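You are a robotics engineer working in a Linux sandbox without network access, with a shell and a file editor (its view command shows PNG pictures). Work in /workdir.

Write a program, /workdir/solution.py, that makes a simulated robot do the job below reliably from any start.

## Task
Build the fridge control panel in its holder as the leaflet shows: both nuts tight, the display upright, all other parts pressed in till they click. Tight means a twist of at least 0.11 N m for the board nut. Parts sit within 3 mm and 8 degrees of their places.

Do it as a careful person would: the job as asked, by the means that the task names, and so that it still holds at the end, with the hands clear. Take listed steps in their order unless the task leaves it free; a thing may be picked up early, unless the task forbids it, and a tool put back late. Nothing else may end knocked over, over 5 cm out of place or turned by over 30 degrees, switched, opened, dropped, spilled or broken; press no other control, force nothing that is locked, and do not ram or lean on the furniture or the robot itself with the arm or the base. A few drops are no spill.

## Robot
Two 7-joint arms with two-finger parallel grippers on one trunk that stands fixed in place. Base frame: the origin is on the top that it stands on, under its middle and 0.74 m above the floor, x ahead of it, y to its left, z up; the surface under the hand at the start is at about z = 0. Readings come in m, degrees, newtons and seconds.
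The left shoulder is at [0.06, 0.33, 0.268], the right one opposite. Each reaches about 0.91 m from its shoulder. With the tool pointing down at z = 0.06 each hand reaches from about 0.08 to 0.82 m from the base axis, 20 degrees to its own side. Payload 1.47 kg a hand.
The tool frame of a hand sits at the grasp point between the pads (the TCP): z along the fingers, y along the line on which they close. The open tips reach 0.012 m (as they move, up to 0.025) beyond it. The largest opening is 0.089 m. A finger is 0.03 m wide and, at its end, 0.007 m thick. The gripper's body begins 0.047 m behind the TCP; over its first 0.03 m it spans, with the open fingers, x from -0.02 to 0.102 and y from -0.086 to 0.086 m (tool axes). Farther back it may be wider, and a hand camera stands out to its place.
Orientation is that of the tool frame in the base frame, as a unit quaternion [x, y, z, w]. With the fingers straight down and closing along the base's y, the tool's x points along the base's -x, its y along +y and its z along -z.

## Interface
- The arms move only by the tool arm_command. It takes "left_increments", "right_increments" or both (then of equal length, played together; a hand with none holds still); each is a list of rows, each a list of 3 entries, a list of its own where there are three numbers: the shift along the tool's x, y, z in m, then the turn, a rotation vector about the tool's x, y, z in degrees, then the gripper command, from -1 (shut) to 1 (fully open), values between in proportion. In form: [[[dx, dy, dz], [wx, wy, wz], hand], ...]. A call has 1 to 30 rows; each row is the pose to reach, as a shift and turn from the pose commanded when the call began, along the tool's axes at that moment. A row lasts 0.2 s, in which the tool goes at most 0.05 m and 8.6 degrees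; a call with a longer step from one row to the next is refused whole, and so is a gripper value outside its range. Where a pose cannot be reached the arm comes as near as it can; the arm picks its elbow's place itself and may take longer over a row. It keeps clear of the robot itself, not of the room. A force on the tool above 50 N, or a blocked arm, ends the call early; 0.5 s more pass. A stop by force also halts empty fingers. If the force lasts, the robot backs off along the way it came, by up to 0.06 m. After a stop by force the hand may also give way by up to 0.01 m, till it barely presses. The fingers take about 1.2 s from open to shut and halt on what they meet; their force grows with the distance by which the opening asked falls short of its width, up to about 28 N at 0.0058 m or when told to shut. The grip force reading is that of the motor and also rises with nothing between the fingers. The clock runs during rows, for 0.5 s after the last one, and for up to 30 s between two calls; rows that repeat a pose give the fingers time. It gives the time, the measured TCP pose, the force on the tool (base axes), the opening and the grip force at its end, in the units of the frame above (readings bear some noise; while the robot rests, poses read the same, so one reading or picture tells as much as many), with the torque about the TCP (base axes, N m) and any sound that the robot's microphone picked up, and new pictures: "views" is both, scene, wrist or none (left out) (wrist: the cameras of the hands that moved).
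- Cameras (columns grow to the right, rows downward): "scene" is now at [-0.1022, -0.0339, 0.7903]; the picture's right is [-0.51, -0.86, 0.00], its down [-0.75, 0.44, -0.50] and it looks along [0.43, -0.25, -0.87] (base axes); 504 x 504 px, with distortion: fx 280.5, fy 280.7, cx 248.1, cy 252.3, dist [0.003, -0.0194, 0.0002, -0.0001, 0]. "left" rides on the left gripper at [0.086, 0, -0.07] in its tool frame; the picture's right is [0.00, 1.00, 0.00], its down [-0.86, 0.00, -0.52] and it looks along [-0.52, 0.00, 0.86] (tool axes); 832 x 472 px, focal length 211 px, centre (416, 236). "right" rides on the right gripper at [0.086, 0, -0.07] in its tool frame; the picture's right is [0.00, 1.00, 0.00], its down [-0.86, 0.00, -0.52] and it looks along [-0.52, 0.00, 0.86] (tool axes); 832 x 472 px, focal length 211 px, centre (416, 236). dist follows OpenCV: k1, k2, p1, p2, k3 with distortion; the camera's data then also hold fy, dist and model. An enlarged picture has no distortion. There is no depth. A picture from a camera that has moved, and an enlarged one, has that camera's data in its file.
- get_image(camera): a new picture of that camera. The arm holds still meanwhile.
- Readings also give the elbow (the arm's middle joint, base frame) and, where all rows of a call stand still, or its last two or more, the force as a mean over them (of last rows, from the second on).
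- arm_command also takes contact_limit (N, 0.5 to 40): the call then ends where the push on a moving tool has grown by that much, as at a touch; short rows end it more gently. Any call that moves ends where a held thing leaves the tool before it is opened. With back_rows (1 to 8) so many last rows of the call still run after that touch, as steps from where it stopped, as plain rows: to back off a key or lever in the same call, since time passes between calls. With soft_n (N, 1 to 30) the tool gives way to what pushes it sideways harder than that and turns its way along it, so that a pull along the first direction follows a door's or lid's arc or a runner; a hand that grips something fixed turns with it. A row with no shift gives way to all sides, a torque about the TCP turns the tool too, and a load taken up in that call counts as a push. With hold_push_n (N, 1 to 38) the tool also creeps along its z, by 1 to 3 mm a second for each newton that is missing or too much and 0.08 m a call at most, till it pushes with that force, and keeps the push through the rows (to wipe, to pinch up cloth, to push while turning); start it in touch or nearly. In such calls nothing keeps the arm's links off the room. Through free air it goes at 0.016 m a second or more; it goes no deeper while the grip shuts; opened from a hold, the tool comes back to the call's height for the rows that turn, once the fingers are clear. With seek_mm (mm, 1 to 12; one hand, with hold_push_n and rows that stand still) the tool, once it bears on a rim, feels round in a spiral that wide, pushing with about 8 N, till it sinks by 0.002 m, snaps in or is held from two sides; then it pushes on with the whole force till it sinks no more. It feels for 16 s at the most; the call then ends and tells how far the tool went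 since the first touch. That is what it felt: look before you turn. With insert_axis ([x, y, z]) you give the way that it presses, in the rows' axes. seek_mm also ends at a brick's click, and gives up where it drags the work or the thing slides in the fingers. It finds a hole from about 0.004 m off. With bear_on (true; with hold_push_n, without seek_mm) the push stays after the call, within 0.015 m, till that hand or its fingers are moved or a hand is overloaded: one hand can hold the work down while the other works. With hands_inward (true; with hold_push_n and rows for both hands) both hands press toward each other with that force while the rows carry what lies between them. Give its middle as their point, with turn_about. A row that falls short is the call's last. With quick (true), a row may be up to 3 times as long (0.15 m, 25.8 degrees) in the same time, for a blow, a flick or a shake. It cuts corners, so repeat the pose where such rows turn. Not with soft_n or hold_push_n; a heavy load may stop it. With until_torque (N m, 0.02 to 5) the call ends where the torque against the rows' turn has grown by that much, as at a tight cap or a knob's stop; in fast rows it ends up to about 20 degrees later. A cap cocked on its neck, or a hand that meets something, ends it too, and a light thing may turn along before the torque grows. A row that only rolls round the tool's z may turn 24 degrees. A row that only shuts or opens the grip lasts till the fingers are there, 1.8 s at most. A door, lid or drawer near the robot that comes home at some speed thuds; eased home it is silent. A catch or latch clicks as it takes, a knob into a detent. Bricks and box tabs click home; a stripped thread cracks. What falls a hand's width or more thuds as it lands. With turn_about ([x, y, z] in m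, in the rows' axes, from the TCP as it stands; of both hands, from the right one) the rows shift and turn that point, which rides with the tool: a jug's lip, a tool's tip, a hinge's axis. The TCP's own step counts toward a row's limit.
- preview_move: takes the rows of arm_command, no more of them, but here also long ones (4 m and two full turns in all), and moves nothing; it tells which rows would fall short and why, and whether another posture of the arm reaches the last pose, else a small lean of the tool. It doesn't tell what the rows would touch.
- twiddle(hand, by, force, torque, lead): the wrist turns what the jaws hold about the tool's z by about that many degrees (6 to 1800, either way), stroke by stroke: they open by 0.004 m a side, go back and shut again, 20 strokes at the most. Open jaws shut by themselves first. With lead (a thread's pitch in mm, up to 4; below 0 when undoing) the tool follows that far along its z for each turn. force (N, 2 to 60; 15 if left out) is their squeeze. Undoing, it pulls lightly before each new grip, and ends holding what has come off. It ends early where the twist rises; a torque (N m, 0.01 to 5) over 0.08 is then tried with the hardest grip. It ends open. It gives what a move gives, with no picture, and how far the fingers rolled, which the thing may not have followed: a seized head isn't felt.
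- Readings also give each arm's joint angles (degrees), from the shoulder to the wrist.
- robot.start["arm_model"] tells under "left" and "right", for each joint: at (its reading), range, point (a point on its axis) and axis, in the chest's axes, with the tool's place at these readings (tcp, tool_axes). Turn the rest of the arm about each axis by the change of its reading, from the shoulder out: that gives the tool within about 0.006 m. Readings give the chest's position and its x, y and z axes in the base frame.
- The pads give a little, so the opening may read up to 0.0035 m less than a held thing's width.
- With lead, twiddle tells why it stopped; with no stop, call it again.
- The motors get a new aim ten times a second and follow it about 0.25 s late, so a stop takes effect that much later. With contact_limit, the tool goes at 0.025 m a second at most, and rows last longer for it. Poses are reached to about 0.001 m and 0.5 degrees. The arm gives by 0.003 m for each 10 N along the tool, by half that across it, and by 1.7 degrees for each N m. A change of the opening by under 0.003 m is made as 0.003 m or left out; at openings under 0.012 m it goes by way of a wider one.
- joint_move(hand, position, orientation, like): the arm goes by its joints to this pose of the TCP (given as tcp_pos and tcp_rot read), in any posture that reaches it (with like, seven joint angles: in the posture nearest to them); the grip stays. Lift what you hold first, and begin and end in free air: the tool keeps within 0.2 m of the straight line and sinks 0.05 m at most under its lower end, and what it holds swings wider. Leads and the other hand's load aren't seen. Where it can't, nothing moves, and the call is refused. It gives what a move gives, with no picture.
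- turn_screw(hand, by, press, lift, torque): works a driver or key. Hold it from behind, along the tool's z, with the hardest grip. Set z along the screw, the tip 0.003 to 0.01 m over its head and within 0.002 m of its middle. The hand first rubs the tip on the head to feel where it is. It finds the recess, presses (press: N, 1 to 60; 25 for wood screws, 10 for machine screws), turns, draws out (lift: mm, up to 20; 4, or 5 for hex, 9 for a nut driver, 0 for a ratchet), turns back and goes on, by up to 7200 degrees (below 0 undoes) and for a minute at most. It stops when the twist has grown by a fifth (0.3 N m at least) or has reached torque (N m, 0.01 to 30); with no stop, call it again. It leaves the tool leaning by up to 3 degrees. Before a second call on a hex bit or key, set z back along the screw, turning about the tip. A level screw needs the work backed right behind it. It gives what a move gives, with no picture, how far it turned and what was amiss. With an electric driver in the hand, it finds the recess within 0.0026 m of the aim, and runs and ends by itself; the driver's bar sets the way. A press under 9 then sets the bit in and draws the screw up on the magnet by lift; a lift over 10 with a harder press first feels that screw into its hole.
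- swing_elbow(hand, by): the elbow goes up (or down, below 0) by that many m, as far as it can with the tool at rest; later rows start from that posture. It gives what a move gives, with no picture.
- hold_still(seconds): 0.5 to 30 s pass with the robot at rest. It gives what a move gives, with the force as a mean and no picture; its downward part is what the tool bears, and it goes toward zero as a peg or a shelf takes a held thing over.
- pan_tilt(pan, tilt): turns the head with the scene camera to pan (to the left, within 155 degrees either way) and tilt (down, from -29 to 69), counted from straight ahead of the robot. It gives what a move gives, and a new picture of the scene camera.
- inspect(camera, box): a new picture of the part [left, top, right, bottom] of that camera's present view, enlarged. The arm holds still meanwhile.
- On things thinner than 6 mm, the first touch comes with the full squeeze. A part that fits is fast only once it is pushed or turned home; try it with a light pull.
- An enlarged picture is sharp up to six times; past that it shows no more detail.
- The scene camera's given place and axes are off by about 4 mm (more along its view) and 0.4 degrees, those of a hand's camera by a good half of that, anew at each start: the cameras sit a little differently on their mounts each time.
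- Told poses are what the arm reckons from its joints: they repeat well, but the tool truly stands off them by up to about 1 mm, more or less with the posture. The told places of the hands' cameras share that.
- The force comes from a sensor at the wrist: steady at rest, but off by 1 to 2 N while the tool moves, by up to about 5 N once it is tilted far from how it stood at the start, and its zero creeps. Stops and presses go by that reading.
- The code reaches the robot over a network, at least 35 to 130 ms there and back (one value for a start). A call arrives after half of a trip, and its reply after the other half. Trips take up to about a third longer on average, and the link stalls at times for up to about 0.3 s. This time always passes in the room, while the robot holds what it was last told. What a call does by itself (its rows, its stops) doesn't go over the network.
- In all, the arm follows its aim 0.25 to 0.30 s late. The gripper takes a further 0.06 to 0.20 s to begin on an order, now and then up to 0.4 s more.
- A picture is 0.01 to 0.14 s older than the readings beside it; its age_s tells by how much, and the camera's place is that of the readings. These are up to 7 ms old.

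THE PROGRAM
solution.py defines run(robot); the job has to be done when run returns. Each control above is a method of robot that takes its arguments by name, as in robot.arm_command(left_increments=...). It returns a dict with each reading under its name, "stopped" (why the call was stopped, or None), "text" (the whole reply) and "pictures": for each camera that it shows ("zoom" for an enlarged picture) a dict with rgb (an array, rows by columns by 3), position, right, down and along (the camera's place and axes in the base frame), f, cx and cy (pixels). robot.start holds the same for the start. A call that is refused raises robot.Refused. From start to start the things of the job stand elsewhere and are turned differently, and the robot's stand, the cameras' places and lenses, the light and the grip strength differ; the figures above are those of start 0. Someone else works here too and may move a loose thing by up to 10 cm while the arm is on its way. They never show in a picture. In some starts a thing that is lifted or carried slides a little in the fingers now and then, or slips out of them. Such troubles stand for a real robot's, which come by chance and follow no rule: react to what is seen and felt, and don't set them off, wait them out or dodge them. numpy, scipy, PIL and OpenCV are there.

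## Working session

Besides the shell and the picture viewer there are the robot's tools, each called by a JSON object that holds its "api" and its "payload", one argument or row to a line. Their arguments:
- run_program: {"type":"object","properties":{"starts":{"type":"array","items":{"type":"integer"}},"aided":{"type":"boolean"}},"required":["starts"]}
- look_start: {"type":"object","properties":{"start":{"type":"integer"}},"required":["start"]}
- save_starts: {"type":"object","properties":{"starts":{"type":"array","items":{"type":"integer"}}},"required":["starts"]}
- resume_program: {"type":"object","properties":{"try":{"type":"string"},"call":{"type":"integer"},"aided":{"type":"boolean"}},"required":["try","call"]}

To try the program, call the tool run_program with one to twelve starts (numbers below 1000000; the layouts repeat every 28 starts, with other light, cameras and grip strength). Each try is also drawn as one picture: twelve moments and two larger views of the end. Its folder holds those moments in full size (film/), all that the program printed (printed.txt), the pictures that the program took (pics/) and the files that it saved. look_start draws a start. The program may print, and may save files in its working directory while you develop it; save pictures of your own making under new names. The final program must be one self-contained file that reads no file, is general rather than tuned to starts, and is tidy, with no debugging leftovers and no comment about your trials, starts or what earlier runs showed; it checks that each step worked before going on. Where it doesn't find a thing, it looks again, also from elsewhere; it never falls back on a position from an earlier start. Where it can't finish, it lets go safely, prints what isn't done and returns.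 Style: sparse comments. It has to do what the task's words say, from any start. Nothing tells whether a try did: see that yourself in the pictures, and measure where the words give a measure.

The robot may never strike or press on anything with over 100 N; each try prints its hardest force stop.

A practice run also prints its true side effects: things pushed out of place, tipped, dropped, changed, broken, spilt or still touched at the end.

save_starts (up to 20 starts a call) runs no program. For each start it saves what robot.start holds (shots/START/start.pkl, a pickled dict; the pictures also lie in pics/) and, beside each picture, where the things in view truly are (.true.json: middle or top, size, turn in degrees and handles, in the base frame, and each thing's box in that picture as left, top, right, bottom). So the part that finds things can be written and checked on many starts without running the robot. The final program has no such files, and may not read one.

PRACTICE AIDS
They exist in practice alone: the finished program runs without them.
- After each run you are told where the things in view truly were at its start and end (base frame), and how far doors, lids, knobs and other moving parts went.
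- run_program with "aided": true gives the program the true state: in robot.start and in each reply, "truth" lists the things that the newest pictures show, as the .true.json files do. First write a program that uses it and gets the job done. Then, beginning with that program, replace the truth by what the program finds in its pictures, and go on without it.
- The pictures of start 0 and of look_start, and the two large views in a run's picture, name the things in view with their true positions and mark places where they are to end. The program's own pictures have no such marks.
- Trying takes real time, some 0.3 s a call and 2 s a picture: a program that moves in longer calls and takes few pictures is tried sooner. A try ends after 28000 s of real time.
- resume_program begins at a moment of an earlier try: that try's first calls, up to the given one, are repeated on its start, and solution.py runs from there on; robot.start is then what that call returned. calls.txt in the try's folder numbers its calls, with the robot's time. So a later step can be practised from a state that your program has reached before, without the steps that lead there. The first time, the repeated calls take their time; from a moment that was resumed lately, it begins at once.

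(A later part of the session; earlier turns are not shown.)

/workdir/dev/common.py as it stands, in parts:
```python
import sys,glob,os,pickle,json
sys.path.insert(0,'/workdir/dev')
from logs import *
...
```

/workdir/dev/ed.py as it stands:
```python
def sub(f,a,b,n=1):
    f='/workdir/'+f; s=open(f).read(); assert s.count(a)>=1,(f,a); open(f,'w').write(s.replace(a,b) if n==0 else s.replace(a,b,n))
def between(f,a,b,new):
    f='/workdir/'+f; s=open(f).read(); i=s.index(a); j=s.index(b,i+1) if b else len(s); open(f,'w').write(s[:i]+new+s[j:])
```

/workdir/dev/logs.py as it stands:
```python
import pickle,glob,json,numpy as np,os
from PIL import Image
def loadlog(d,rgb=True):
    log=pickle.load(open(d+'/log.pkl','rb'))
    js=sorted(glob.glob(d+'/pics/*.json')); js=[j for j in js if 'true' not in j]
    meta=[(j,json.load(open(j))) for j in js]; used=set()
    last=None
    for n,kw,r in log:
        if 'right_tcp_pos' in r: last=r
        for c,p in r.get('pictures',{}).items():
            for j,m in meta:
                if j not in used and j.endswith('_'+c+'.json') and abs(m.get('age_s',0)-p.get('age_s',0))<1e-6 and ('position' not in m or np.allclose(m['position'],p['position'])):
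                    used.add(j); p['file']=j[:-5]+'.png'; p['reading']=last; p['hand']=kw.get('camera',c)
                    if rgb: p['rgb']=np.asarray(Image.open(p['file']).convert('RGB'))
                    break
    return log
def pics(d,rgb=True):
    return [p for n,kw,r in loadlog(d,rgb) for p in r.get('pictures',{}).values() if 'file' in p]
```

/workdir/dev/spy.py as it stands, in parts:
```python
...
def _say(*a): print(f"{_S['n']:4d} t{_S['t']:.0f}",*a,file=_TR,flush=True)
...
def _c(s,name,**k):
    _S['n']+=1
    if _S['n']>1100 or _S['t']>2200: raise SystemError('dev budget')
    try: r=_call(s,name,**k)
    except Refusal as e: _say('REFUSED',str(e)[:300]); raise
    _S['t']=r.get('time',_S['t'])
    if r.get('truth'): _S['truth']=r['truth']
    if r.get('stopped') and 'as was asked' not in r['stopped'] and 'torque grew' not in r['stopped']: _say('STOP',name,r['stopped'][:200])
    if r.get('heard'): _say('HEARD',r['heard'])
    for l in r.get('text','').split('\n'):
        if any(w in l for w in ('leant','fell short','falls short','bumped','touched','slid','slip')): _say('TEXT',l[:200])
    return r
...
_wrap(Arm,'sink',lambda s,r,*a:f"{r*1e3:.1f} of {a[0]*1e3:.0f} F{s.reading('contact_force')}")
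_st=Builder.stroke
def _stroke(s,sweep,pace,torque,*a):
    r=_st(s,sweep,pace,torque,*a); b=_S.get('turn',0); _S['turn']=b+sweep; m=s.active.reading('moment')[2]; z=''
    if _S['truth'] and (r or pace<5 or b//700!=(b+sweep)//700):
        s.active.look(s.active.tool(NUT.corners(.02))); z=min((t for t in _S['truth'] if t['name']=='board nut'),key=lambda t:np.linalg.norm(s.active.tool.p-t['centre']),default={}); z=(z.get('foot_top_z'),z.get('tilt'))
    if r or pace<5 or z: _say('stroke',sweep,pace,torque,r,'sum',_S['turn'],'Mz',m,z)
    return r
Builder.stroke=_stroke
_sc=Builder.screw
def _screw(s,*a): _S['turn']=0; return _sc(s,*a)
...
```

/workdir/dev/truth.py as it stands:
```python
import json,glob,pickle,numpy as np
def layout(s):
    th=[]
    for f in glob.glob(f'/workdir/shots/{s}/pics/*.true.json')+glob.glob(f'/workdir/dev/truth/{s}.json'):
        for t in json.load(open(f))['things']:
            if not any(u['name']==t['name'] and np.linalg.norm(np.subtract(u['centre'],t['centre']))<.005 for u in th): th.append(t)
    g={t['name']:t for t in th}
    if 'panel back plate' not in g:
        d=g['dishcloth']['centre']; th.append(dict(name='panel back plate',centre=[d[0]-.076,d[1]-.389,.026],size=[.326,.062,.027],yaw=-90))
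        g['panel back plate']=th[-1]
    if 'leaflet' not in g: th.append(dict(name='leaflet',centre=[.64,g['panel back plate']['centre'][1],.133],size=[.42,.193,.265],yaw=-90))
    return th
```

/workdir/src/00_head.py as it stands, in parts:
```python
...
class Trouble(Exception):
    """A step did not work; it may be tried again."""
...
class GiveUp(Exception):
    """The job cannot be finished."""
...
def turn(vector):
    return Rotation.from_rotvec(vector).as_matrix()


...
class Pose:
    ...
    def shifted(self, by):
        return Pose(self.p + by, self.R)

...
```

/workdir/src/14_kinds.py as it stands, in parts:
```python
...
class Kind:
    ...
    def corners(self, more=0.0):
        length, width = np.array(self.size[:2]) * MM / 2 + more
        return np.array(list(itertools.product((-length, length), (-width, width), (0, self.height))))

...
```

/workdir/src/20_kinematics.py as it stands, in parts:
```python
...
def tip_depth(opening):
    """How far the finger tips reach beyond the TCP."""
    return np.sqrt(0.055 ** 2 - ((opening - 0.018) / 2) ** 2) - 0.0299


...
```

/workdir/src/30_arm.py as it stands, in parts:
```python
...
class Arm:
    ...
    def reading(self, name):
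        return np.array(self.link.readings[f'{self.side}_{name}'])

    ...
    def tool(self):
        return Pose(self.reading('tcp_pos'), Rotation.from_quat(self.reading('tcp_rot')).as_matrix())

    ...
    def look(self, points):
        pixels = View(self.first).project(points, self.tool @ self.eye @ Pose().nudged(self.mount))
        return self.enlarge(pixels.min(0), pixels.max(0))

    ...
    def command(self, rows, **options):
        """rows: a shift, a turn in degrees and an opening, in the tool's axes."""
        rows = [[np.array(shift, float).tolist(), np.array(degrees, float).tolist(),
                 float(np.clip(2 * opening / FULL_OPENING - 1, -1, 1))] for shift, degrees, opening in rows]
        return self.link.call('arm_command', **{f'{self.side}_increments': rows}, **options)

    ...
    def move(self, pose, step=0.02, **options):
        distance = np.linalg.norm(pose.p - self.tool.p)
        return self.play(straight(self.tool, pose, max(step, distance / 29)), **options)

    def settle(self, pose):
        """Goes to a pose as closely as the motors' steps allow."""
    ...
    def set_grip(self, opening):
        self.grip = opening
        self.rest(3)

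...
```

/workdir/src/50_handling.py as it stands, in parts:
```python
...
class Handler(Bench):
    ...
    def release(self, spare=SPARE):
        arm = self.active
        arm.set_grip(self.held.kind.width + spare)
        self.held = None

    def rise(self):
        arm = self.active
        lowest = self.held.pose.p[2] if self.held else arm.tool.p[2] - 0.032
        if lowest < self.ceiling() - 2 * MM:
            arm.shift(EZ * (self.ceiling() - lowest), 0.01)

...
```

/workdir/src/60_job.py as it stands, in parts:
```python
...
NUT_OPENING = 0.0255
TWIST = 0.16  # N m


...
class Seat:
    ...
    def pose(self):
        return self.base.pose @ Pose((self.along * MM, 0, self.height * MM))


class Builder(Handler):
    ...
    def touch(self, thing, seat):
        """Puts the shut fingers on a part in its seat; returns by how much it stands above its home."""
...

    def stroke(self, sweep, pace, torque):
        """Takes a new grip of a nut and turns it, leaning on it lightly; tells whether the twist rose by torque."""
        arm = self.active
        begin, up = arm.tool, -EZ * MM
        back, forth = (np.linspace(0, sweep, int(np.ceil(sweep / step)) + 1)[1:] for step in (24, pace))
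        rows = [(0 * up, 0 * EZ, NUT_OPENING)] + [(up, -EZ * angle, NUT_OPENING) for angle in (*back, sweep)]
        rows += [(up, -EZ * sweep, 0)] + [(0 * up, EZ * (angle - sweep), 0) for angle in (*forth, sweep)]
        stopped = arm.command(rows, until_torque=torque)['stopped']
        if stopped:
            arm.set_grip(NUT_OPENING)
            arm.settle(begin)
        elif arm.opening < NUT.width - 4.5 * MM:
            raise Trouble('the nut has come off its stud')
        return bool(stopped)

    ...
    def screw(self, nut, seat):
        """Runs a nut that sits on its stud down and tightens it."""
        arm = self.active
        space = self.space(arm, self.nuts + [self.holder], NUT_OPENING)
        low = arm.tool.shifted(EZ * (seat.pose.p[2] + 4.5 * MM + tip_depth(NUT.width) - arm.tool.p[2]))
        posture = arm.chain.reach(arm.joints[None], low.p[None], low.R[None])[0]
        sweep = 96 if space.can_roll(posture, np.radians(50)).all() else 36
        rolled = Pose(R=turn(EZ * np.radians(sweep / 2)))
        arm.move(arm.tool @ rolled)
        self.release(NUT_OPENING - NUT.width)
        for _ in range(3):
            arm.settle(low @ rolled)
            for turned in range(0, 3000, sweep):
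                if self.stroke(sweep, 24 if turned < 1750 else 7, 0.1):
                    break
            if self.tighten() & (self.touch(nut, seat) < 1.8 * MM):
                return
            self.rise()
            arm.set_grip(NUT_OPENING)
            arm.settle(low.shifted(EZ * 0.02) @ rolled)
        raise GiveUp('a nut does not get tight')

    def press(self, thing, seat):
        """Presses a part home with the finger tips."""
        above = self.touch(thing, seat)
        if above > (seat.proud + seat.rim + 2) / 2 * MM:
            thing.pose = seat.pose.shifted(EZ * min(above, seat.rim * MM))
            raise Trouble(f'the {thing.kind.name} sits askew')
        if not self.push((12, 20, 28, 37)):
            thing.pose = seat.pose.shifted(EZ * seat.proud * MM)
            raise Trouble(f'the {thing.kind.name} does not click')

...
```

```bash
cd /workdir && grep -n -i "refus\|Trying\|Stopped\|no way\|NoWay" runs/020_start{63,80,82,73}/trace.txt | cut -c1-330 | head -70
```

```text
runs/020_start63/trace.txt:3:  45 t70 REFUSED joint_move was refused: it found no way there; nothing moved
runs/020_start63/trace.txt:4:  47 t72 REFUSED joint_move was refused: it found no way there; nothing moved
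runs/020_start63/trace.txt:6:  64 t92 REFUSED joint_move was refused: it found no way there; nothing moved
runs/020_start63/trace.txt:9:  75 t106 STOP arm_command stopped in row 4 (right hand): the held thing left the tool; the commanded pose is now the measured one
runs/020_start63/trace.txt:13: 106 t152 REFUSED joint_move was refused: it found no way there; nothing moved
runs/020_start63/trace.txt:14: 108 t154 REFUSED joint_move was refused: it found no way there; nothing moved
runs/020_start63/trace.txt:15: 109 t154 REFUSED joint_move was refused: it found no way there; nothing moved
runs/020_start63/trace.txt:18: 124 t182 REFUSED joint_move was refused: it found no way there; nothing moved
runs/020_start63/trace.txt:19: 126 t183 REFUSED joint_move was refused: it found no way there; nothing moved
runs/020_start63/trace.txt:20: 127 t183 REFUSED joint_move was refused: it found no way there; nothing moved
runs/020_start63/trace.txt:23: 145 t213 REFUSED joint_move was refused: it found no way there; nothing moved
runs/020_start63/trace.txt:24: 147 t215 REFUSED joint_move was refused: it found no way there; nothing moved
runs/020_start63/trace.txt:25: 148 t215 REFUSED joint_move was refused: it found no way there; nothing moved
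runs/020_start63/trace.txt:28: 164 t243 REFUSED joint_move was refused: it found no way there; nothing moved
runs/020_start63/trace.txt:29: 166 t244 REFUSED joint_move was refused: it found no way there; nothing moved
runs/020_start63/trace.txt:30: 167 t244 REFUSED joint_move was refused: it found no way there; nothing moved
runs/020_start63/trace.txt:33: 182 t272 REFUSED joint_move was refused: it found no way there; nothing moved
runs/020_start63/trace.txt:34: 184 t273 REFUSED joint_move was refused: it found no way there; nothing moved
runs/020_start63/trace.txt:35: 185 t273 REFUSED joint_move was refused: it found no way there; nothing moved
runs/020_start63/trace.txt:38: 201 t301 REFUSED joint_move was refused: it found no way there; nothing moved
runs/020_start63/trace.txt:39: 203 t303 REFUSED joint_move was refused: it found no way there; nothing moved
runs/020_start63/trace.txt:40: 204 t303 REFUSED joint_move was refused: it found no way there; nothing moved
runs/020_start63/trace.txt:43: 219 t331 REFUSED joint_move was refused: it found no way there; nothing moved
runs/020_start63/trace.txt:44: 221 t332 REFUSED joint_move was refused: it found no way there; nothing moved
runs/020_start63/trace.txt:45: 222 t332 REFUSED joint_move was refused: it found no way there; nothing moved
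runs/020_start80/trace.txt:167: 593 t1146 REFUSED joint_move was refused: it found no way there; nothing moved
runs/020_start80/trace.txt:168: 598 t1152 REFUSED joint_move was refused: it found no way there; nothing moved
runs/020_start80/trace.txt:169: 600 t1154 REFUSED joint_move was refused: it found no way there; nothing moved
runs/020_start80/trace.txt:170: 608 t1164 REFUSED joint_move was refused: it found no way there; nothing moved
runs/020_start80/trace.txt:173: 624 t1189 REFUSED joint_move was refused: it found no way there; nothing moved
runs/020_start80/trace.txt:174: 626 t1191 REFUSED joint_move was refused: it found no way there; nothing moved
runs/020_start80/trace.txt:175: 627 t1191 REFUSED joint_move was refused: it found no way there; nothing moved
runs/020_start80/trace.txt:176: 635 t1202 REFUSED joint_move was refused: it found no way there; nothing moved
runs/020_start80/trace.txt:177: 645 t1216 REFUSED joint_move was refused: it found no way there; nothing moved
runs/020_start80/trace.txt:178: 653 t1228 REFUSED joint_move was refused: it found no way there; nothing moved
runs/020_start80/trace.txt:179: 660 t1238 REFUSED joint_move was refused: it found no way there; nothing moved
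runs/020_start80/trace.txt:180: 662 t1239 REFUSED joint_move was refused: it found no way there; nothing moved
runs/020_start80/trace.txt:181: 670 t1252 REFUSED joint_move was refused: it found no way there; nothing moved
runs/020_start80/trace.txt:182: 671 t1252 REFUSED joint_move was refused: it found no way there; nothing moved
runs/020_start80/trace.txt:183: 687 t1281 REFUSED joint_move was refused: it found no way there; nothing moved
runs/020_start80/trace.txt:184: 688 t1281 REFUSED joint_move was refused: it found no way there; nothing moved
runs/020_start80/trace.txt:185: 689 t1281 REFUSED joint_move was refused: it found no way there; nothing moved
runs/020_start80/trace.txt:187: 702 t1306 REFUSED joint_move was refused: it found no way there; nothing moved
runs/020_start80/trace.txt:188: 707 t1312 REFUSED joint_move was refused: it found no way there; nothing moved
runs/020_start80/trace.txt:189: 709 t1314 REFUSED joint_move was refused: it found no way there; nothing moved
runs/020_start80/trace.txt:190: 711 t1316 REFUSED joint_move was refused: it found no way there; nothing moved
runs/020_start80/trace.txt:191: 712 t1316 REFUSED joint_move was refused: it found no way there; nothing moved
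runs/020_start80/trace.txt:192: 718 t1324 REFUSED joint_move was refused: it found no way there; nothing moved
runs/020_start80/trace.txt:193: 722 t1328 REFUSED joint_move was refused: it found no way there; nothing moved
runs/020_start80/trace.txt:194: 729 t1340 REFUSED joint_move was refused: it found no way there; nothing moved
runs/020_start80/trace.txt:195: 731 t1343 REFUSED joint_move was refused: it found no way there; nothing moved
runs/020_start80/trace.txt:196: 743 t1363 REFUSED joint_move was refused: it found no way there; nothing moved
runs/020_start80/trace.txt:197: 745 t1366 REFUSED joint_move was refused: it found no way there; nothing moved
runs/020_start80/trace.txt:198: 746 t1366 REFUSED joint_move was refused: it found no way there; nothing moved
runs/020_start80/trace.txt:200: 757 t1388 REFUSED joint_move was refused: it found no way there; nothing moved
runs/020_start80/trace.txt:201: 762 t1395 REFUSED joint_move was refused: it found no way there; nothing moved
runs/020_start80/trace.txt:202: 764 t1396 REFUSED joint_move was refused: it found no way there; nothing moved
runs/020_start80/trace.txt:203: 766 t1399 REFUSED joint_move was refused: it found no way there; nothing moved
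runs/020_start80/trace.txt:204: 767 t1399 REFUSED joint_move was refused: it found no way there; nothing moved
runs/020_start80/trace.txt:205: 774 t1409 REFUSED joint_move was refused: it found no way there; nothing moved
runs/020_start80/trace.txt:206: 775 t1409 REFUSED joint_move was refused: it found no way there; nothing moved
runs/020_start80/trace.txt:207: 781 t1419 REFUSED joint_move was refused: it found no way there; nothing moved
runs/020_start80/trace.txt:208: 782 t1419 REFUSED joint_move was refused: it found no way there; nothing moved
runs/020_start80/trace.txt:209: 792 t1438 REFUSED joint_move was refused: it found no way there; nothing moved
runs/020_start80/trace.txt:210: 794 t1440 REFUSED joint_move was refused: it found no way there; nothing moved
runs/020_start80/trace.txt:211: 795 t1440 REFUSED joint_move was refused: it found no way there; nothing moved
runs/020_start80/trace.txt:213: 807 t1464 REFUSED joint_move was refused: it found no way there; nothing moved
runs/020_start80/trace.txt:214: 813 t1471 REFUSED joint_move was refused: it found no way there; nothing moved
runs/020_start80/trace.txt:215: 815 t1473 REFUSED joint_move was refused: it found no way there; nothing moved
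runs/020_start80/trace.txt:218: 826 t1493 REFUSED joint_move was refused: it found no way there; nothing moved
```

```bash
cd /workdir; cat runs/021_start70/printed.txt | cut -c1-220 | head -60
```

```text
nut (-119.0, 0.029) 136.7 0.0586
T0.08 p4 m0 0.01 turned 72.0 q7 136.5 Mz -0.01 Fz 0.3 z 0.0585 g 27.8 stopped in row 20
    nut (160.0, 0.029)
T0.08 p2 m0 0.03 turned 2.3 q7 111.8 Mz -0.08 Fz 0.0 z 0.0585 g 28.0 stopped in row 3 
    nut (157.0, 0.029)
T0.08 p2 m0 0.06 turned 1.4 q7 108.8 Mz -0.07 Fz 0.4 z 0.0585 g 28.1 stopped in row 3 
    nut (154.0, 0.029)
T0.12 p2 m0 0.01 turned 0.5 q7 107.4 Mz -0.02 Fz 0.1 z 0.0584 g 27.8 stopped in row 2 
    nut (152.0, 0.029)
T0.16 p2 m0 0.03 turned 1.8 q7 108.3 Mz -0.07 Fz 0.5 z 0.0583 g 27.9 stopped in row 3 
    nut (149.0, 0.029)
T0.16 p2 m0 0.01 turned 0.9 q7 107.7 Mz -0.09 Fz 0.2 z 0.0583 g 28.0 stopped in row 2 
    nut (148.0, 0.029)
T0.2 p2 m0 -0.05 turned 1.9 q7 108.6 Mz -0.07 Fz -0.1 z 0.0581 g 27.6 stopped in row 3 
    nut (147.0, 0.029)
T0.25 p2 m0 -0.01 turned 6.2 q7 113.0 Mz 0.0 Fz 0.1 z 0.0592 g 27.5 stopped in row 5 
    nut (145.0, 0.029)
T0.3 p2 m0 -0.03 turned 8.4 q7 116.1 Mz 0.11 Fz 0.2 z 0.0591 g 27.5 stopped in row 6 
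    nut (142.0, 0.029)
T0.16 p6 m0 -0.01 turned 10.3 q7 112.8 Mz -0.12 Fz 0.2 z 0.0589 g 27.5 stopped in row 3 
    nut (142.0, 0.029)
T0.25 p6 m0 -0.03 turned 13.8 q7 115.6 Mz -0.06 Fz 0.1 z 0.0585 g 28.4 stopped in row 4 
    nut (141.0, 0.029)
['fingers rolled: 0.0', 'stopped: the twist at the wrist rose to the torque asked for'] None
    nut (139.0, 0.029)
['fingers rolled: 1.0', 'stopped: the twist at the wrist rose to the torque asked for'] None
    nut (137.0, 0.029)
```

```bash
cd /workdir && cat > /tmp/e1.py <<'EOF'
import sys; sys.path.insert(0,'/workdir/dev')
from ed import *
between('src/60_job.py','    def stroke(','    def press(','''    def stroke(self, end, pace, torque):
        """Takes a new grip of a nut and turns it up to a tool pose; tells whether the twist rose by torque before that."""
        arm, down = self.active, EZ * MM
        back, forth = (np.r_[np.arange(step, SWEEP, step), SWEEP, SWEEP] for step in (18, pace))
        arm.command([(0 * EZ, 0 * EZ, NUT_OPENING), *((-down, -EZ * angle, NUT_OPENING) for angle in back), (-down, -EZ * SWEEP, 0)])
        if arm.opening < NUT.width - 4.5 * MM:
            raise Trouble('the nut has come off its stud')
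        stopped = arm.command([(down, EZ * angle, 0) for angle in forth], until_torque=torque)['stopped']
        if stopped:
            arm.set_grip(NUT_OPENING)
            arm.settle(end)
        return bool(stopped)

    def tighten(self, end, free):
        """Turns a nut, briskly for the first free degrees, till it has borne the twist twice; tells whether it has."""
        stops = 0
        for turned in range(0, free + 1200, SWEEP):
            pace, torque = (2, TWIST) if stops else (18 if turned < free else 6, 0.1)
            stops = stops + 1 if self.stroke(end, pace, torque) else 0
            if stops == 3:
                break
        self.active.set_grip(NUT_OPENING)
        return stops == 3

    def screw(self, nut, seat):
        """Runs a nut that sits on its stud down and tightens it."""
        arm = self.active
        arm.move(arm.tool @ Pose(R=turn(EZ * np.radians(SWEEP / 2))))
        end = arm.tool.shifted(EZ * (seat.pose.p[2] + 4.5 * MM + tip_depth(NUT.width) - arm.tool.p[2]))
        self.release(NUT_OPENING - NUT.width)
        for _ in range(3):
            arm.settle(end)
            tight = self.tighten(end, free)
            above = self.touch(nut, seat)
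            if tight and above < 1.8 * MM:
                return
            free = int((above - 1.5 * MM) / PITCH * 360)
            self.rise()
            arm.set_grip(NUT_OPENING)
            arm.settle(end.shifted(EZ * 0.02))
        raise GiveUp('a nut does not get tight')

''')
sub('src/60_job.py','''        self.release(NUT_OPENING - NUT.width)
        for _ in range(3):
            arm.settle(end)
            tight = self.tighten(end, free)
''','''        self.release(NUT_OPENING - NUT.width)
        above = seat.proud * MM
        for _ in range(3):
            arm.settle(end)
            tight = self.tighten(end, int(max(above - 1.4 * MM, 0) / PITCH * 360))
''')
sub('src/60_job.py','''            free = int((above - 1.5 * MM) / PITCH * 360)
''','')
sub('src/60_job.py','''TWIST = 0.16  # N m
''','''PITCH = 0.8 * MM
SWEEP = 36  # degrees; a wider stroke would take the fingers into the parts on the board
TWIST = 0.18  # N m
''')
between('dev/spy.py','_st=Builder.stroke','_sc=Builder.screw','''_st=Builder.stroke
def _stroke(s,end,pace,torque,*a):
    sweep=SWEEP; r=_st(s,end,pace,torque,*a); b=_S.get('turn',0); _S['turn']=b+sweep; m=s.active.reading('moment')[2]; z=''
    if _S['truth'] and (r or pace<5 or b//1000!=(b+sweep)//1000):
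        s.active.look(s.active.tool(NUT.corners(.02))); z=min((t for t in _S['truth'] if t['name']=='board nut'),key=lambda t:np.linalg.norm(s.active.tool.p-t['centre']),default={}); z=(z.get('foot_top_z'),z.get('tilt'),z.get('yaw'))
    if r or pace<5 or z: _say('stroke',pace,torque,r,'sum',_S['turn'],'Mz',m,z)
    return r
Builder.stroke=_stroke
''')
sub('dev/spy.py',"_S['n']>1100 or _S['t']>2200","_S['n']>1400 or _S['t']>2600")
EOF
python /tmp/e1.py; sed -n 160,172p runs/020_start80/trace.txt | cut -c1-250; grep -n -v REFUSED runs/020_start80/trace.txt | tail -22 | cut -c1-250
cat > /tmp/n3.py <<'EOF'
import sys; sys.path.insert(0,'dev')
from common import *
d=sys.argv[1]; a,b=int(sys.argv[2]),int(sys.argv[3])
L=loadlog('runs/'+d,False)
np.set_printoptions(precision=0,suppress=True,linewidth=200)
for i,(n,kw,r) in enumerate(L):
    if a<=i<=b and n!='inspect':
        like=np.array(kw['like']) if 'like' in kw else ''
        if 'refused' in r: print(i,n,'REF',np.array(kw['position'])*1e3,like); continue
        t=[l for l in r['text'].split('\n') if any(w in l for w in ('short','near','reach','clear','itself'))]
        print(i,n[:5],np.array(r['right_tcp_pos'])*1e3,np.array(r['right_joint angles']),like,t)
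EOF
python /tmp/n3.py 020_start80 590 622
```

```text
 578 t1120   fit aim pin/plate s0.78 n24 d[-0.8  0.7  0. ] r[0. 0. 0.] 
 580 t1121   fit measure_hold orange cap s0.95 n34 d[-0. -0.  0.] r[ 0. -0.  0.]  TRUE err[ 0.3  0.1 -0.4] yaw0.0 tilt1 z[0.056, 0.072]
 580 t1121   fit aim cover s0.94 n87 d[0.2 0.  0. ] r[0. 0. 0.]  TRUE err[0.6 0.5 0. ] yaw0.1 tilt0 z[0.018, 0.052]
 582 t1125 sink 1.4 of 11 F[ 0.2 -1.7  1.3]
 583 t1127 HEARD snap
 584 t1128 push True ((9, 16),)
 587 t1131   refine orange cap s0.71 n68 d[ 0.9 -2.4  0. ] tilt0.0  TRUE err[ 0.6 -1.8  0. ] yaw0.0 tilt0 z[0.046, 0.062]
 593 t1146 REFUSED joint_move was refused: it found no way there; nothing moved
 598 t1152 REFUSED joint_move was refused: it found no way there; nothing moved
 600 t1154 REFUSED joint_move was refused: it found no way there; nothing moved
 608 t1164 REFUSED joint_move was refused: it found no way there; nothing moved
 617 t1175   best blue cap s0.98 m0.00 n36 d[0.1 0.1 0. ] tilt0.0  TRUE err[-0.5  0.   0. ] yaw0.0 tilt0 z[0.0, 0.016]
 621 t1179 RAISE take Trouble the right hand does not get to its place
157: 575 t1117 take == orange cap right o14.8 lean1 q[-45. -30.  26. 166.  20.  43. -81.]
158: 578 t1120   fit measure_hold orange cap s0.95 n34 d[ 1.3 -0.   0. ] r[ 0. -0.  0.]  TRUE err[ 0.2  0.3 -0.2] yaw0.0 tilt1 z[0.071, 0.088]
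159: 578 t1120   fit aim cover s0.89 n101 d[-1.6 -0.3  0. ] r[0. 0. 0.]  TRUE err[0.6 0.7 0. ] yaw0.1 tilt0 z[0.018, 0.052]
160: 578 t1120   fit aim pin/plate s0.78 n24 d[-0.8  0.7  0. ] r[0. 0. 0.] 
161: 580 t1121   fit measure_hold orange cap s0.95 n34 d[-0. -0.  0.] r[ 0. -0.  0.]  TRUE err[ 0.3  0.1 -0.4] yaw0.0 tilt1 z[0.056, 0.072]
162: 580 t1121   fit aim cover s0.94 n87 d[0.2 0.  0. ] r[0. 0. 0.]  TRUE err[0.6 0.5 0. ] yaw0.1 tilt0 z[0.018, 0.052]
163: 582 t1125 sink 1.4 of 11 F[ 0.2 -1.7  1.3]
164: 583 t1127 HEARD snap
165: 584 t1128 push True ((9, 16),)
166: 587 t1131   refine orange cap s0.71 n68 d[ 0.9 -2.4  0. ] tilt0.0  TRUE err[ 0.6 -1.8  0. ] yaw0.0 tilt0 z[0.046, 0.062]
171: 617 t1175   best blue cap s0.98 m0.00 n36 d[0.1 0.1 0. ] tilt0.0  TRUE err[-0.5  0.   0. ] yaw0.0 tilt0 z[0.0, 0.016]
172: 621 t1179 RAISE take Trouble the right hand does not get to its place
186: 689 t1281 RAISE fit Trouble the blue cap is out of reach
199: 746 t1366 RAISE fit Trouble the blue cap is out of reach
212: 795 t1440 RAISE fit Trouble the blue cap is out of reach
216: 819 t1479   best blue cap s0.98 m0.00 n36 d[ 0.3 -0.4  0. ] tilt0.0  TRUE err[-0.2 -0.4  0. ] yaw0.0 tilt0 z[0.0, 0.016]
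217: 823 t1483 RAISE take Trouble the right hand does not get to its place
231: 889 t1579 RAISE fit Trouble the blue cap is out of reach
235: 909 t1614   best blue cap s0.98 m0.00 n36 d[-0.3  0.6  0. ] tilt0.0  TRUE err[-0.5  0.3  0. ] yaw0.0 tilt0 z[0.0, 0.016]
236: 913 t1618 RAISE take Trouble the right hand does not get to its place
250: 982 t1719 RAISE fit Trouble the blue cap is out of reach
251: 982 t1719 RAISE build GiveUp the blue cap could not be fitted
590 joint [ 458. -250.  132.] [  0. -10.  28. 155.  92.  -7. -53.] [ -2.  -9.  30. 155.  93.  -7. -55.] []
591 joint [ 375. -381.   98.] [ -3.  -0.  22. 150. 127. -31. -31.] [ -3.  -1.  23. 150. 127. -30. -31.] []
592 joint [ 218. -371.   95.] [ -6.   8.  18. 145. 161. -53.  -8.] [ -7.   8.  17. 145. 162. -53.  -9.] []
593 joint_move REF [ 138. -400.  105.] [-13.  16.  10. 148. 163. -61.  -3.]
594 joint [ 389. -400.  105.] [ -5.  -3.  18. 150. 126. -26. -15.] [ -3.  -3.  16. 150. 126. -25. -15.] []
595 joint [ 481. -366.  161.] [ -7. -12.  16. 151. 104.  -5. -18.] [ -6. -12.  15. 152. 102.  -5. -15.] []
596 joint [ 500. -309.  210.] [ -6. -21.  11. 154.  77.  15. -16.] [ -8. -21.  13. 153.  77.  16. -15.] []
597 joint [ 341. -285.  108.] [ -8. -28.  10. 165.  28.  42. -15.] [ -8. -28.  10. 165.  28.  43. -15.] []
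598 joint_move REF [ 131. -403.  107.] [-13. -38.  -7. 171. -15.  81. -11.]
599 joint [ 252. -360.   95.] [-32. -34.  21. 168.  18.  61. -21.] [-33. -34.  22. 168.  18.  61. -21.] []
600 joint_move REF [ 131. -404.  107.] [-58. -40.  33. 170.   8.  80. -27.]
601 joint [ 289. -409.   94.] [-21. -29.   8. 167.  -4.  48.  -4.] [-21. -29.   8. 167.  -4.  48.  -4.] []
602 joint [ 339. -429.   92.] [-10. -23.  -4. 166. -26.  34.  13.] [-10. -23.  -5. 166. -26.  35.  13.] []
603 joint [ 435. -385.  129.] [  5. -19. -14. 161. -45.  20.  30.] [  5. -19. -15. 161. -44.  20.  30.] []
604 joint [ 494. -302.  165.] [ 18. -14. -22. 155. -61.   5.  46.] [ 20. -15. -25. 155. -62.   5.  46.] []
605 joint [ 488. -268.  136.] [ 28.  -4. -37. 151. -84. -12.  55.] [ 34.  -4. -43. 150. -90. -11.  60.] []
606 joint [ 425. -272.   96.] [  47.    5.  -61.  145. -120.  -26.   76.] [  50.    6.  -64.  145. -119.  -27.   75.] []
607 joint [ 337. -342.   96.] [  66.   17.  -86.  140. -146.  -44.   88.] [  66.   16.  -85.  140. -148.  -44.   90.] []
608 joint_move REF [ 131. -402.  107.] [  69.   34.  -90.  154. -167.  -55.  125.]
609 joint [ 443. -326.   93.] [  50.   11.  -68.  139. -126.  -28.   93.] [  49.   11.  -67.  139. -126.  -27.   93.] []
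610 joint [ 551. -321.  164.] [ 32.   3. -45. 137. -99. -13. 118.] [  30.    2.  -43.  137. -101.  -13.  120.] []
611 joint [ 519. -357.  134.] [ 17.  -3. -28. 146. -88.   4. 122.] [ 19.  -3. -30. 146. -86.   4. 120.] []
612 joint [ 452. -397.  102.] [  5.  -9. -14. 155. -72.  20. 122.] [  6.  -9. -15. 155. -73.  21. 122.] []
613 joint [ 414. -391.   98.] [ -5. -13.   1. 158. -44.  28. 128.] [ -5. -13.   1. 158. -44.  28. 128.] []
614 joint [ 323. -432.   88.] [-22. -18.  16. 162. -27.  44. 137.] [-23. -18.  16. 162. -27.  44. 137.] []
615 joint [ 217. -432.   83.] [-39. -24.  32. 165. -11.  61. 147.] [-40. -24.  32. 165. -11.  61. 147.] []
616 joint [ 138. -403.  106.] [-58. -30.  45. 165.   3.  80. 153.] [-59. -30.  46. 165.   4.  80. 152.] []
618 arm_c [ 138. -404.  106.] [-58. -30.  46. 165.   3.  80. 153.]  ["right hand out of reach, approached as far as the arm can: row 1 (row 1: the arm would meet the robot's body; short by 0.019 m and 0.0 degrees)"]
619 arm_c [ 138. -404.  106.] [-58. -30.  46. 165.   3.  80. 153.]  ["right hand out of reach, approached as far as the arm can: row 1 (row 1: the arm would meet the robot's body; short by 0.019 m and 0.0 degrees)"]
620 arm_c [ 138. -404.  106.] [-58. -30.  46. 165.   3.  80. 153.]  ["right hand out of reach, approached as far as the arm can: row 1 (row 1: the arm would meet the robot's body; short by 0.019 m and 0.0 degrees)"]
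621 arm_c [ 138. -404.  106.] [-58. -30.  46. 165.   3.  80. 153.]  ["right hand out of reach, approached as far as the arm can: row 1 (row 1: the arm would meet the robot's body; short by 0.019 m and 0.0 degrees)"]
622 arm_c [ 138. -404.  106.] [-58. -30.  46. 165.   3.  80. 153.]  []
```

```bash
cd /workdir && sed -n '/def stroke/,/def press/p' src/60_job.py && cat dev/common.py && cat dev/p2.py dev/p1.py
```

```text
    def stroke(self, end, pace, torque):
        """Takes a new grip of a nut and turns it up to a tool pose; tells whether the twist rose by torque before that."""
        arm, down = self.active, EZ * MM
        back, forth = (np.r_[np.arange(step, SWEEP, step), SWEEP, SWEEP] for step in (18, pace))
        arm.command([(0 * EZ, 0 * EZ, NUT_OPENING), *((-down, -EZ * angle, NUT_OPENING) for angle in back), (-down, -EZ * SWEEP, 0)])
        if arm.opening < NUT.width - 4.5 * MM:
            raise Trouble('the nut has come off its stud')
        stopped = arm.command([(down, EZ * angle, 0) for angle in forth], until_torque=torque)['stopped']
        if stopped:
            arm.set_grip(NUT_OPENING)
            arm.settle(end)
        return bool(stopped)

    def tighten(self, end, free):
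        """Turns a nut, briskly for the first free degrees, till it has borne the twist twice; tells whether it has."""
        stops = 0
        for turned in range(0, free + 1200, SWEEP):
            pace, torque = (2, TWIST) if stops else (18 if turned < free else 6, 0.1)
            stops = stops + 1 if self.stroke(end, pace, torque) else 0
            if stops == 3:
                break
        self.active.set_grip(NUT_OPENING)
        return stops == 3

    def screw(self, nut, seat):
        """Runs a nut that sits on its stud down and tightens it."""
        arm = self.active
        arm.move(arm.tool @ Pose(R=turn(EZ * np.radians(SWEEP / 2))))
        end = arm.tool.shifted(EZ * (seat.pose.p[2] + 4.5 * MM + tip_depth(NUT.width) - arm.tool.p[2]))
        self.release(NUT_OPENING - NUT.width)
        above = seat.proud * MM
        for _ in range(3):
            arm.settle(end)
            tight = self.tighten(end, int(max(above - 1.4 * MM, 0) / PITCH * 360))
            above = self.touch(nut, seat)
            if tight and above < 1.8 * MM:
                return
            self.rise()
            arm.set_grip(NUT_OPENING)
            arm.settle(end.shifted(EZ * 0.02))
        raise GiveUp('a nut does not get tight')

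    def press(self, thing, seat):
import sys,glob,os,pickle,json
sys.path.insert(0,'/workdir/dev')
from logs import *
from PIL import Image
for _f in sorted(glob.glob('/workdir/src/*.py')): exec(compile(open(_f).read(),_f,'exec'),globals())
np.set_printoptions(precision=4,suppress=True,linewidth=200)
def bright(rgb): return (255*(rgb/255.)**0.7).astype(np.uint8)
def draw(fit,view,k=1,im=None):
    if im is None: im=cv2.resize(bright(view.rgb),None,fx=k,fy=k,interpolation=cv2.INTER_CUBIC)
    for s,h in zip(fit.sightings,fit.hits):
        if s.view is view:
            for p,ok in zip(s.pixels(fit.x),h):
                cv2.circle(im,tuple(np.rint(((p+0.5)*k-0.5)*16).astype(int).tolist()),12,(0,255,255) if ok>0.3 else (255,0,0),-1,cv2.LINE_AA,4)
    return im
def tile(ims,cols,out,scale=1):
    w=max(i.shape[1] for i in ims); h=max(i.shape[0] for i in ims)
    S=np.zeros((h*((len(ims)+cols-1)//cols),w*cols,3),np.uint8)
    for k,i in enumerate(ims): S[k//cols*h:k//cols*h+i.shape[0],k%cols*w:k%cols*w+i.shape[1]]=i
    if scale!=1: S=cv2.resize(S,None,fx=scale,fy=scale,interpolation=cv2.INTER_AREA)
    Image.fromarray(S).save(out)
def ortho(view,pose,z,u0,u1,v0,v1,s=6,grid=10):
    U,V=np.meshgrid(np.arange(u0,u1,1/s),np.arange(v1,v0,-1/s))
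    m=view.project(pose(np.stack([U,V,U*0+z],-1)*MM)).astype(np.float32)
    im=bright(cv2.remap(view.rgb,m,None,cv2.INTER_CUBIC))
    if grid:
        for k in range(int(np.ceil(u0/grid)),int(u1/grid)+1):
            x=int(round((k*grid-u0)*s)); cv2.putText(im,str(k*grid),(x+2,12),0,0.4,(255,255,0))
            for j in range(int(np.ceil(v0/grid)),int(v1/grid)+1):
                cv2.circle(im,(x,int(round((v1-j*grid)*s))),1,(255,0,255),-1)
    return im
def loadpic(f):
    j=json.load(open(f.replace('.png','.json'))); j={k:(np.array(v) if isinstance(v,list) else v) for k,v in j.items()}
    j['rgb']=np.asarray(Image.open(f).convert('RGB')); j['file']=f; return j
from p1 import *
for a in sys.argv[1:]:
    s,k=a.split(':'); s=int(s)
    B=world(s); th=[t for t in B.things if t.pose and t.kind.name.startswith(k)][-1]
    for t in B.seats:
        if t is th: break
        t.pose=B.seats[t].pose; t.fitted=True
    print(s,k,th.pose.p,'holder',B.holder.pose.p,'leaf',B.leaflet.p,'near',[(t.kind.name,t.pose.p) for t in B.known([th]) if np.linalg.norm(t.pose.p-th.pose.p)<.07])
    for arm in (B.right,B.left):
        B.use(arm); sp=B.grip_space(th,0); out=[]
        for lean in (0,25,45,53,61,65):
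            picks=[th.pose@Pose(R=turn(EZ*y))@grasp(th,0,np.radians(lean)) for y in np.arange(24)*np.pi/12]
            hc=sp.hand_clearance(np.array([p.p for p in picks]),np.array([p.R for p in picks]))
            q,i=sp.postures(picks,arm.joints); q2,c,i2=sp.approaches(picks,.06,arm.joints)
            out.append(f'{lean}: {(hc>0).sum()}/{len(set(i))}/{len(set(i2))} '+(f'c{c.min():.1f}' if len(c) else ''))
        print('  ',arm.side,' | '.join(out), len(B.stages(th)))
# offline planner test: which tier does each part need, per layout
from common import *
from truth import layout
import time
from d1 import NAMES
class R: pass
def world(s):
    r=R(); r.start=pickle.load(open(f'/workdir/shots/{s}/start.pkl','rb')); B=Builder(r); T=layout(s); used=[]
    for th in B.things:
        ts=[t for t in T if t['name']==NAMES.get(th.kind.name,th.kind.name) and not any(t is u for u in used)]
        if not ts: print(s,'no',th.kind.name); continue
        t=ts[0]; used.append(t); z=0 if th.kind not in (BOARD,FUSE) else (.012 if th.kind is FUSE else max(t['centre'][2]-.013,0))
        th.pose=Pose.flat(*t['centre'][:2],z,np.radians(t['yaw']))
    t=[t for t in T if t['name']=='leaflet'][0]; B.leaflet=Pose.flat(*t['centre'][:2],0,np.radians(t['yaw']))@Pose((0,-.095,0))
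    B.wall=B.holder.pose.p[1]-.35; B.furnish()
    B.clutter=Clutter.__new__(Clutter); B.clutter.low=np.zeros(2); B.clutter.gaps=np.ones((2,2))
    def put(arm,q,opening=None):
        p,Rm=(v[0] for v in arm.chain.tcp(q[None])); B.link.readings.update({arm.side+'_tcp_pos':p,arm.side+'_tcp_rot':Rotation.from_matrix(Rm).as_quat(),arm.side+'_joint angles':np.degrees(q)}); B.n+=1
    B.n=0
    for a in (B.left,B.right):
        a.swing=lambda q,a=a:put(a,q)
    return B
if __name__=='__main__':
  for s in map(int,sys.argv[1:]):
    B=world(s); B.use(B.right); out=[]; t0=time.time()
    for th,seat in B.seats.items():
        if not th.pose: th.pose=seat.pose; th.fitted=True; continue
        kind=th.kind; tag='NONE'
        for arm,leans in itertools.product((B.right,B.left),LEANS[kind is FUSE:]):
            direct=kind.long or kind is FUSE or (arm is B.right and leans==LEANS[0]); B.use(arm)
            ways=B.ways(th,leans,[seat.pose] if direct else B.stages(th))
            if ways:
                w=ways[0]; B.link.readings[arm.side+'_opening']=kind.width+SPARE; B.n=0
                try:
                    w=ways[B.travel(arm,B.space(arm,air=.005),[w.first for w in ways])]; n1=B.n; B.n=0
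                    B.held,B.hold=th,w.grasp.inv(); B.link.readings[arm.side+'_opening']=kind.width
                    B.bring([seat.pose] if direct else B.stages(th),w.last); B.held=None
                    tag=('' if arm is B.right else 'LEFT')+('' if leans==LEANS[kind is FUSE] else f'L{leans[0]}')+('f' if abs(w.first[4])>1.6 else '')+('F' if abs(w.last[4])>1.6 else '')+f':{n1}+{B.n}'
                except Trouble as e: tag='ERR '+str(e); B.held=None
                break
        out.append(f'{kind.name[:4]}{tag}'); th.pose=seat.pose; th.fitted=True
    print(s,round(time.time()-t0),' '.join(out),flush=True)
```

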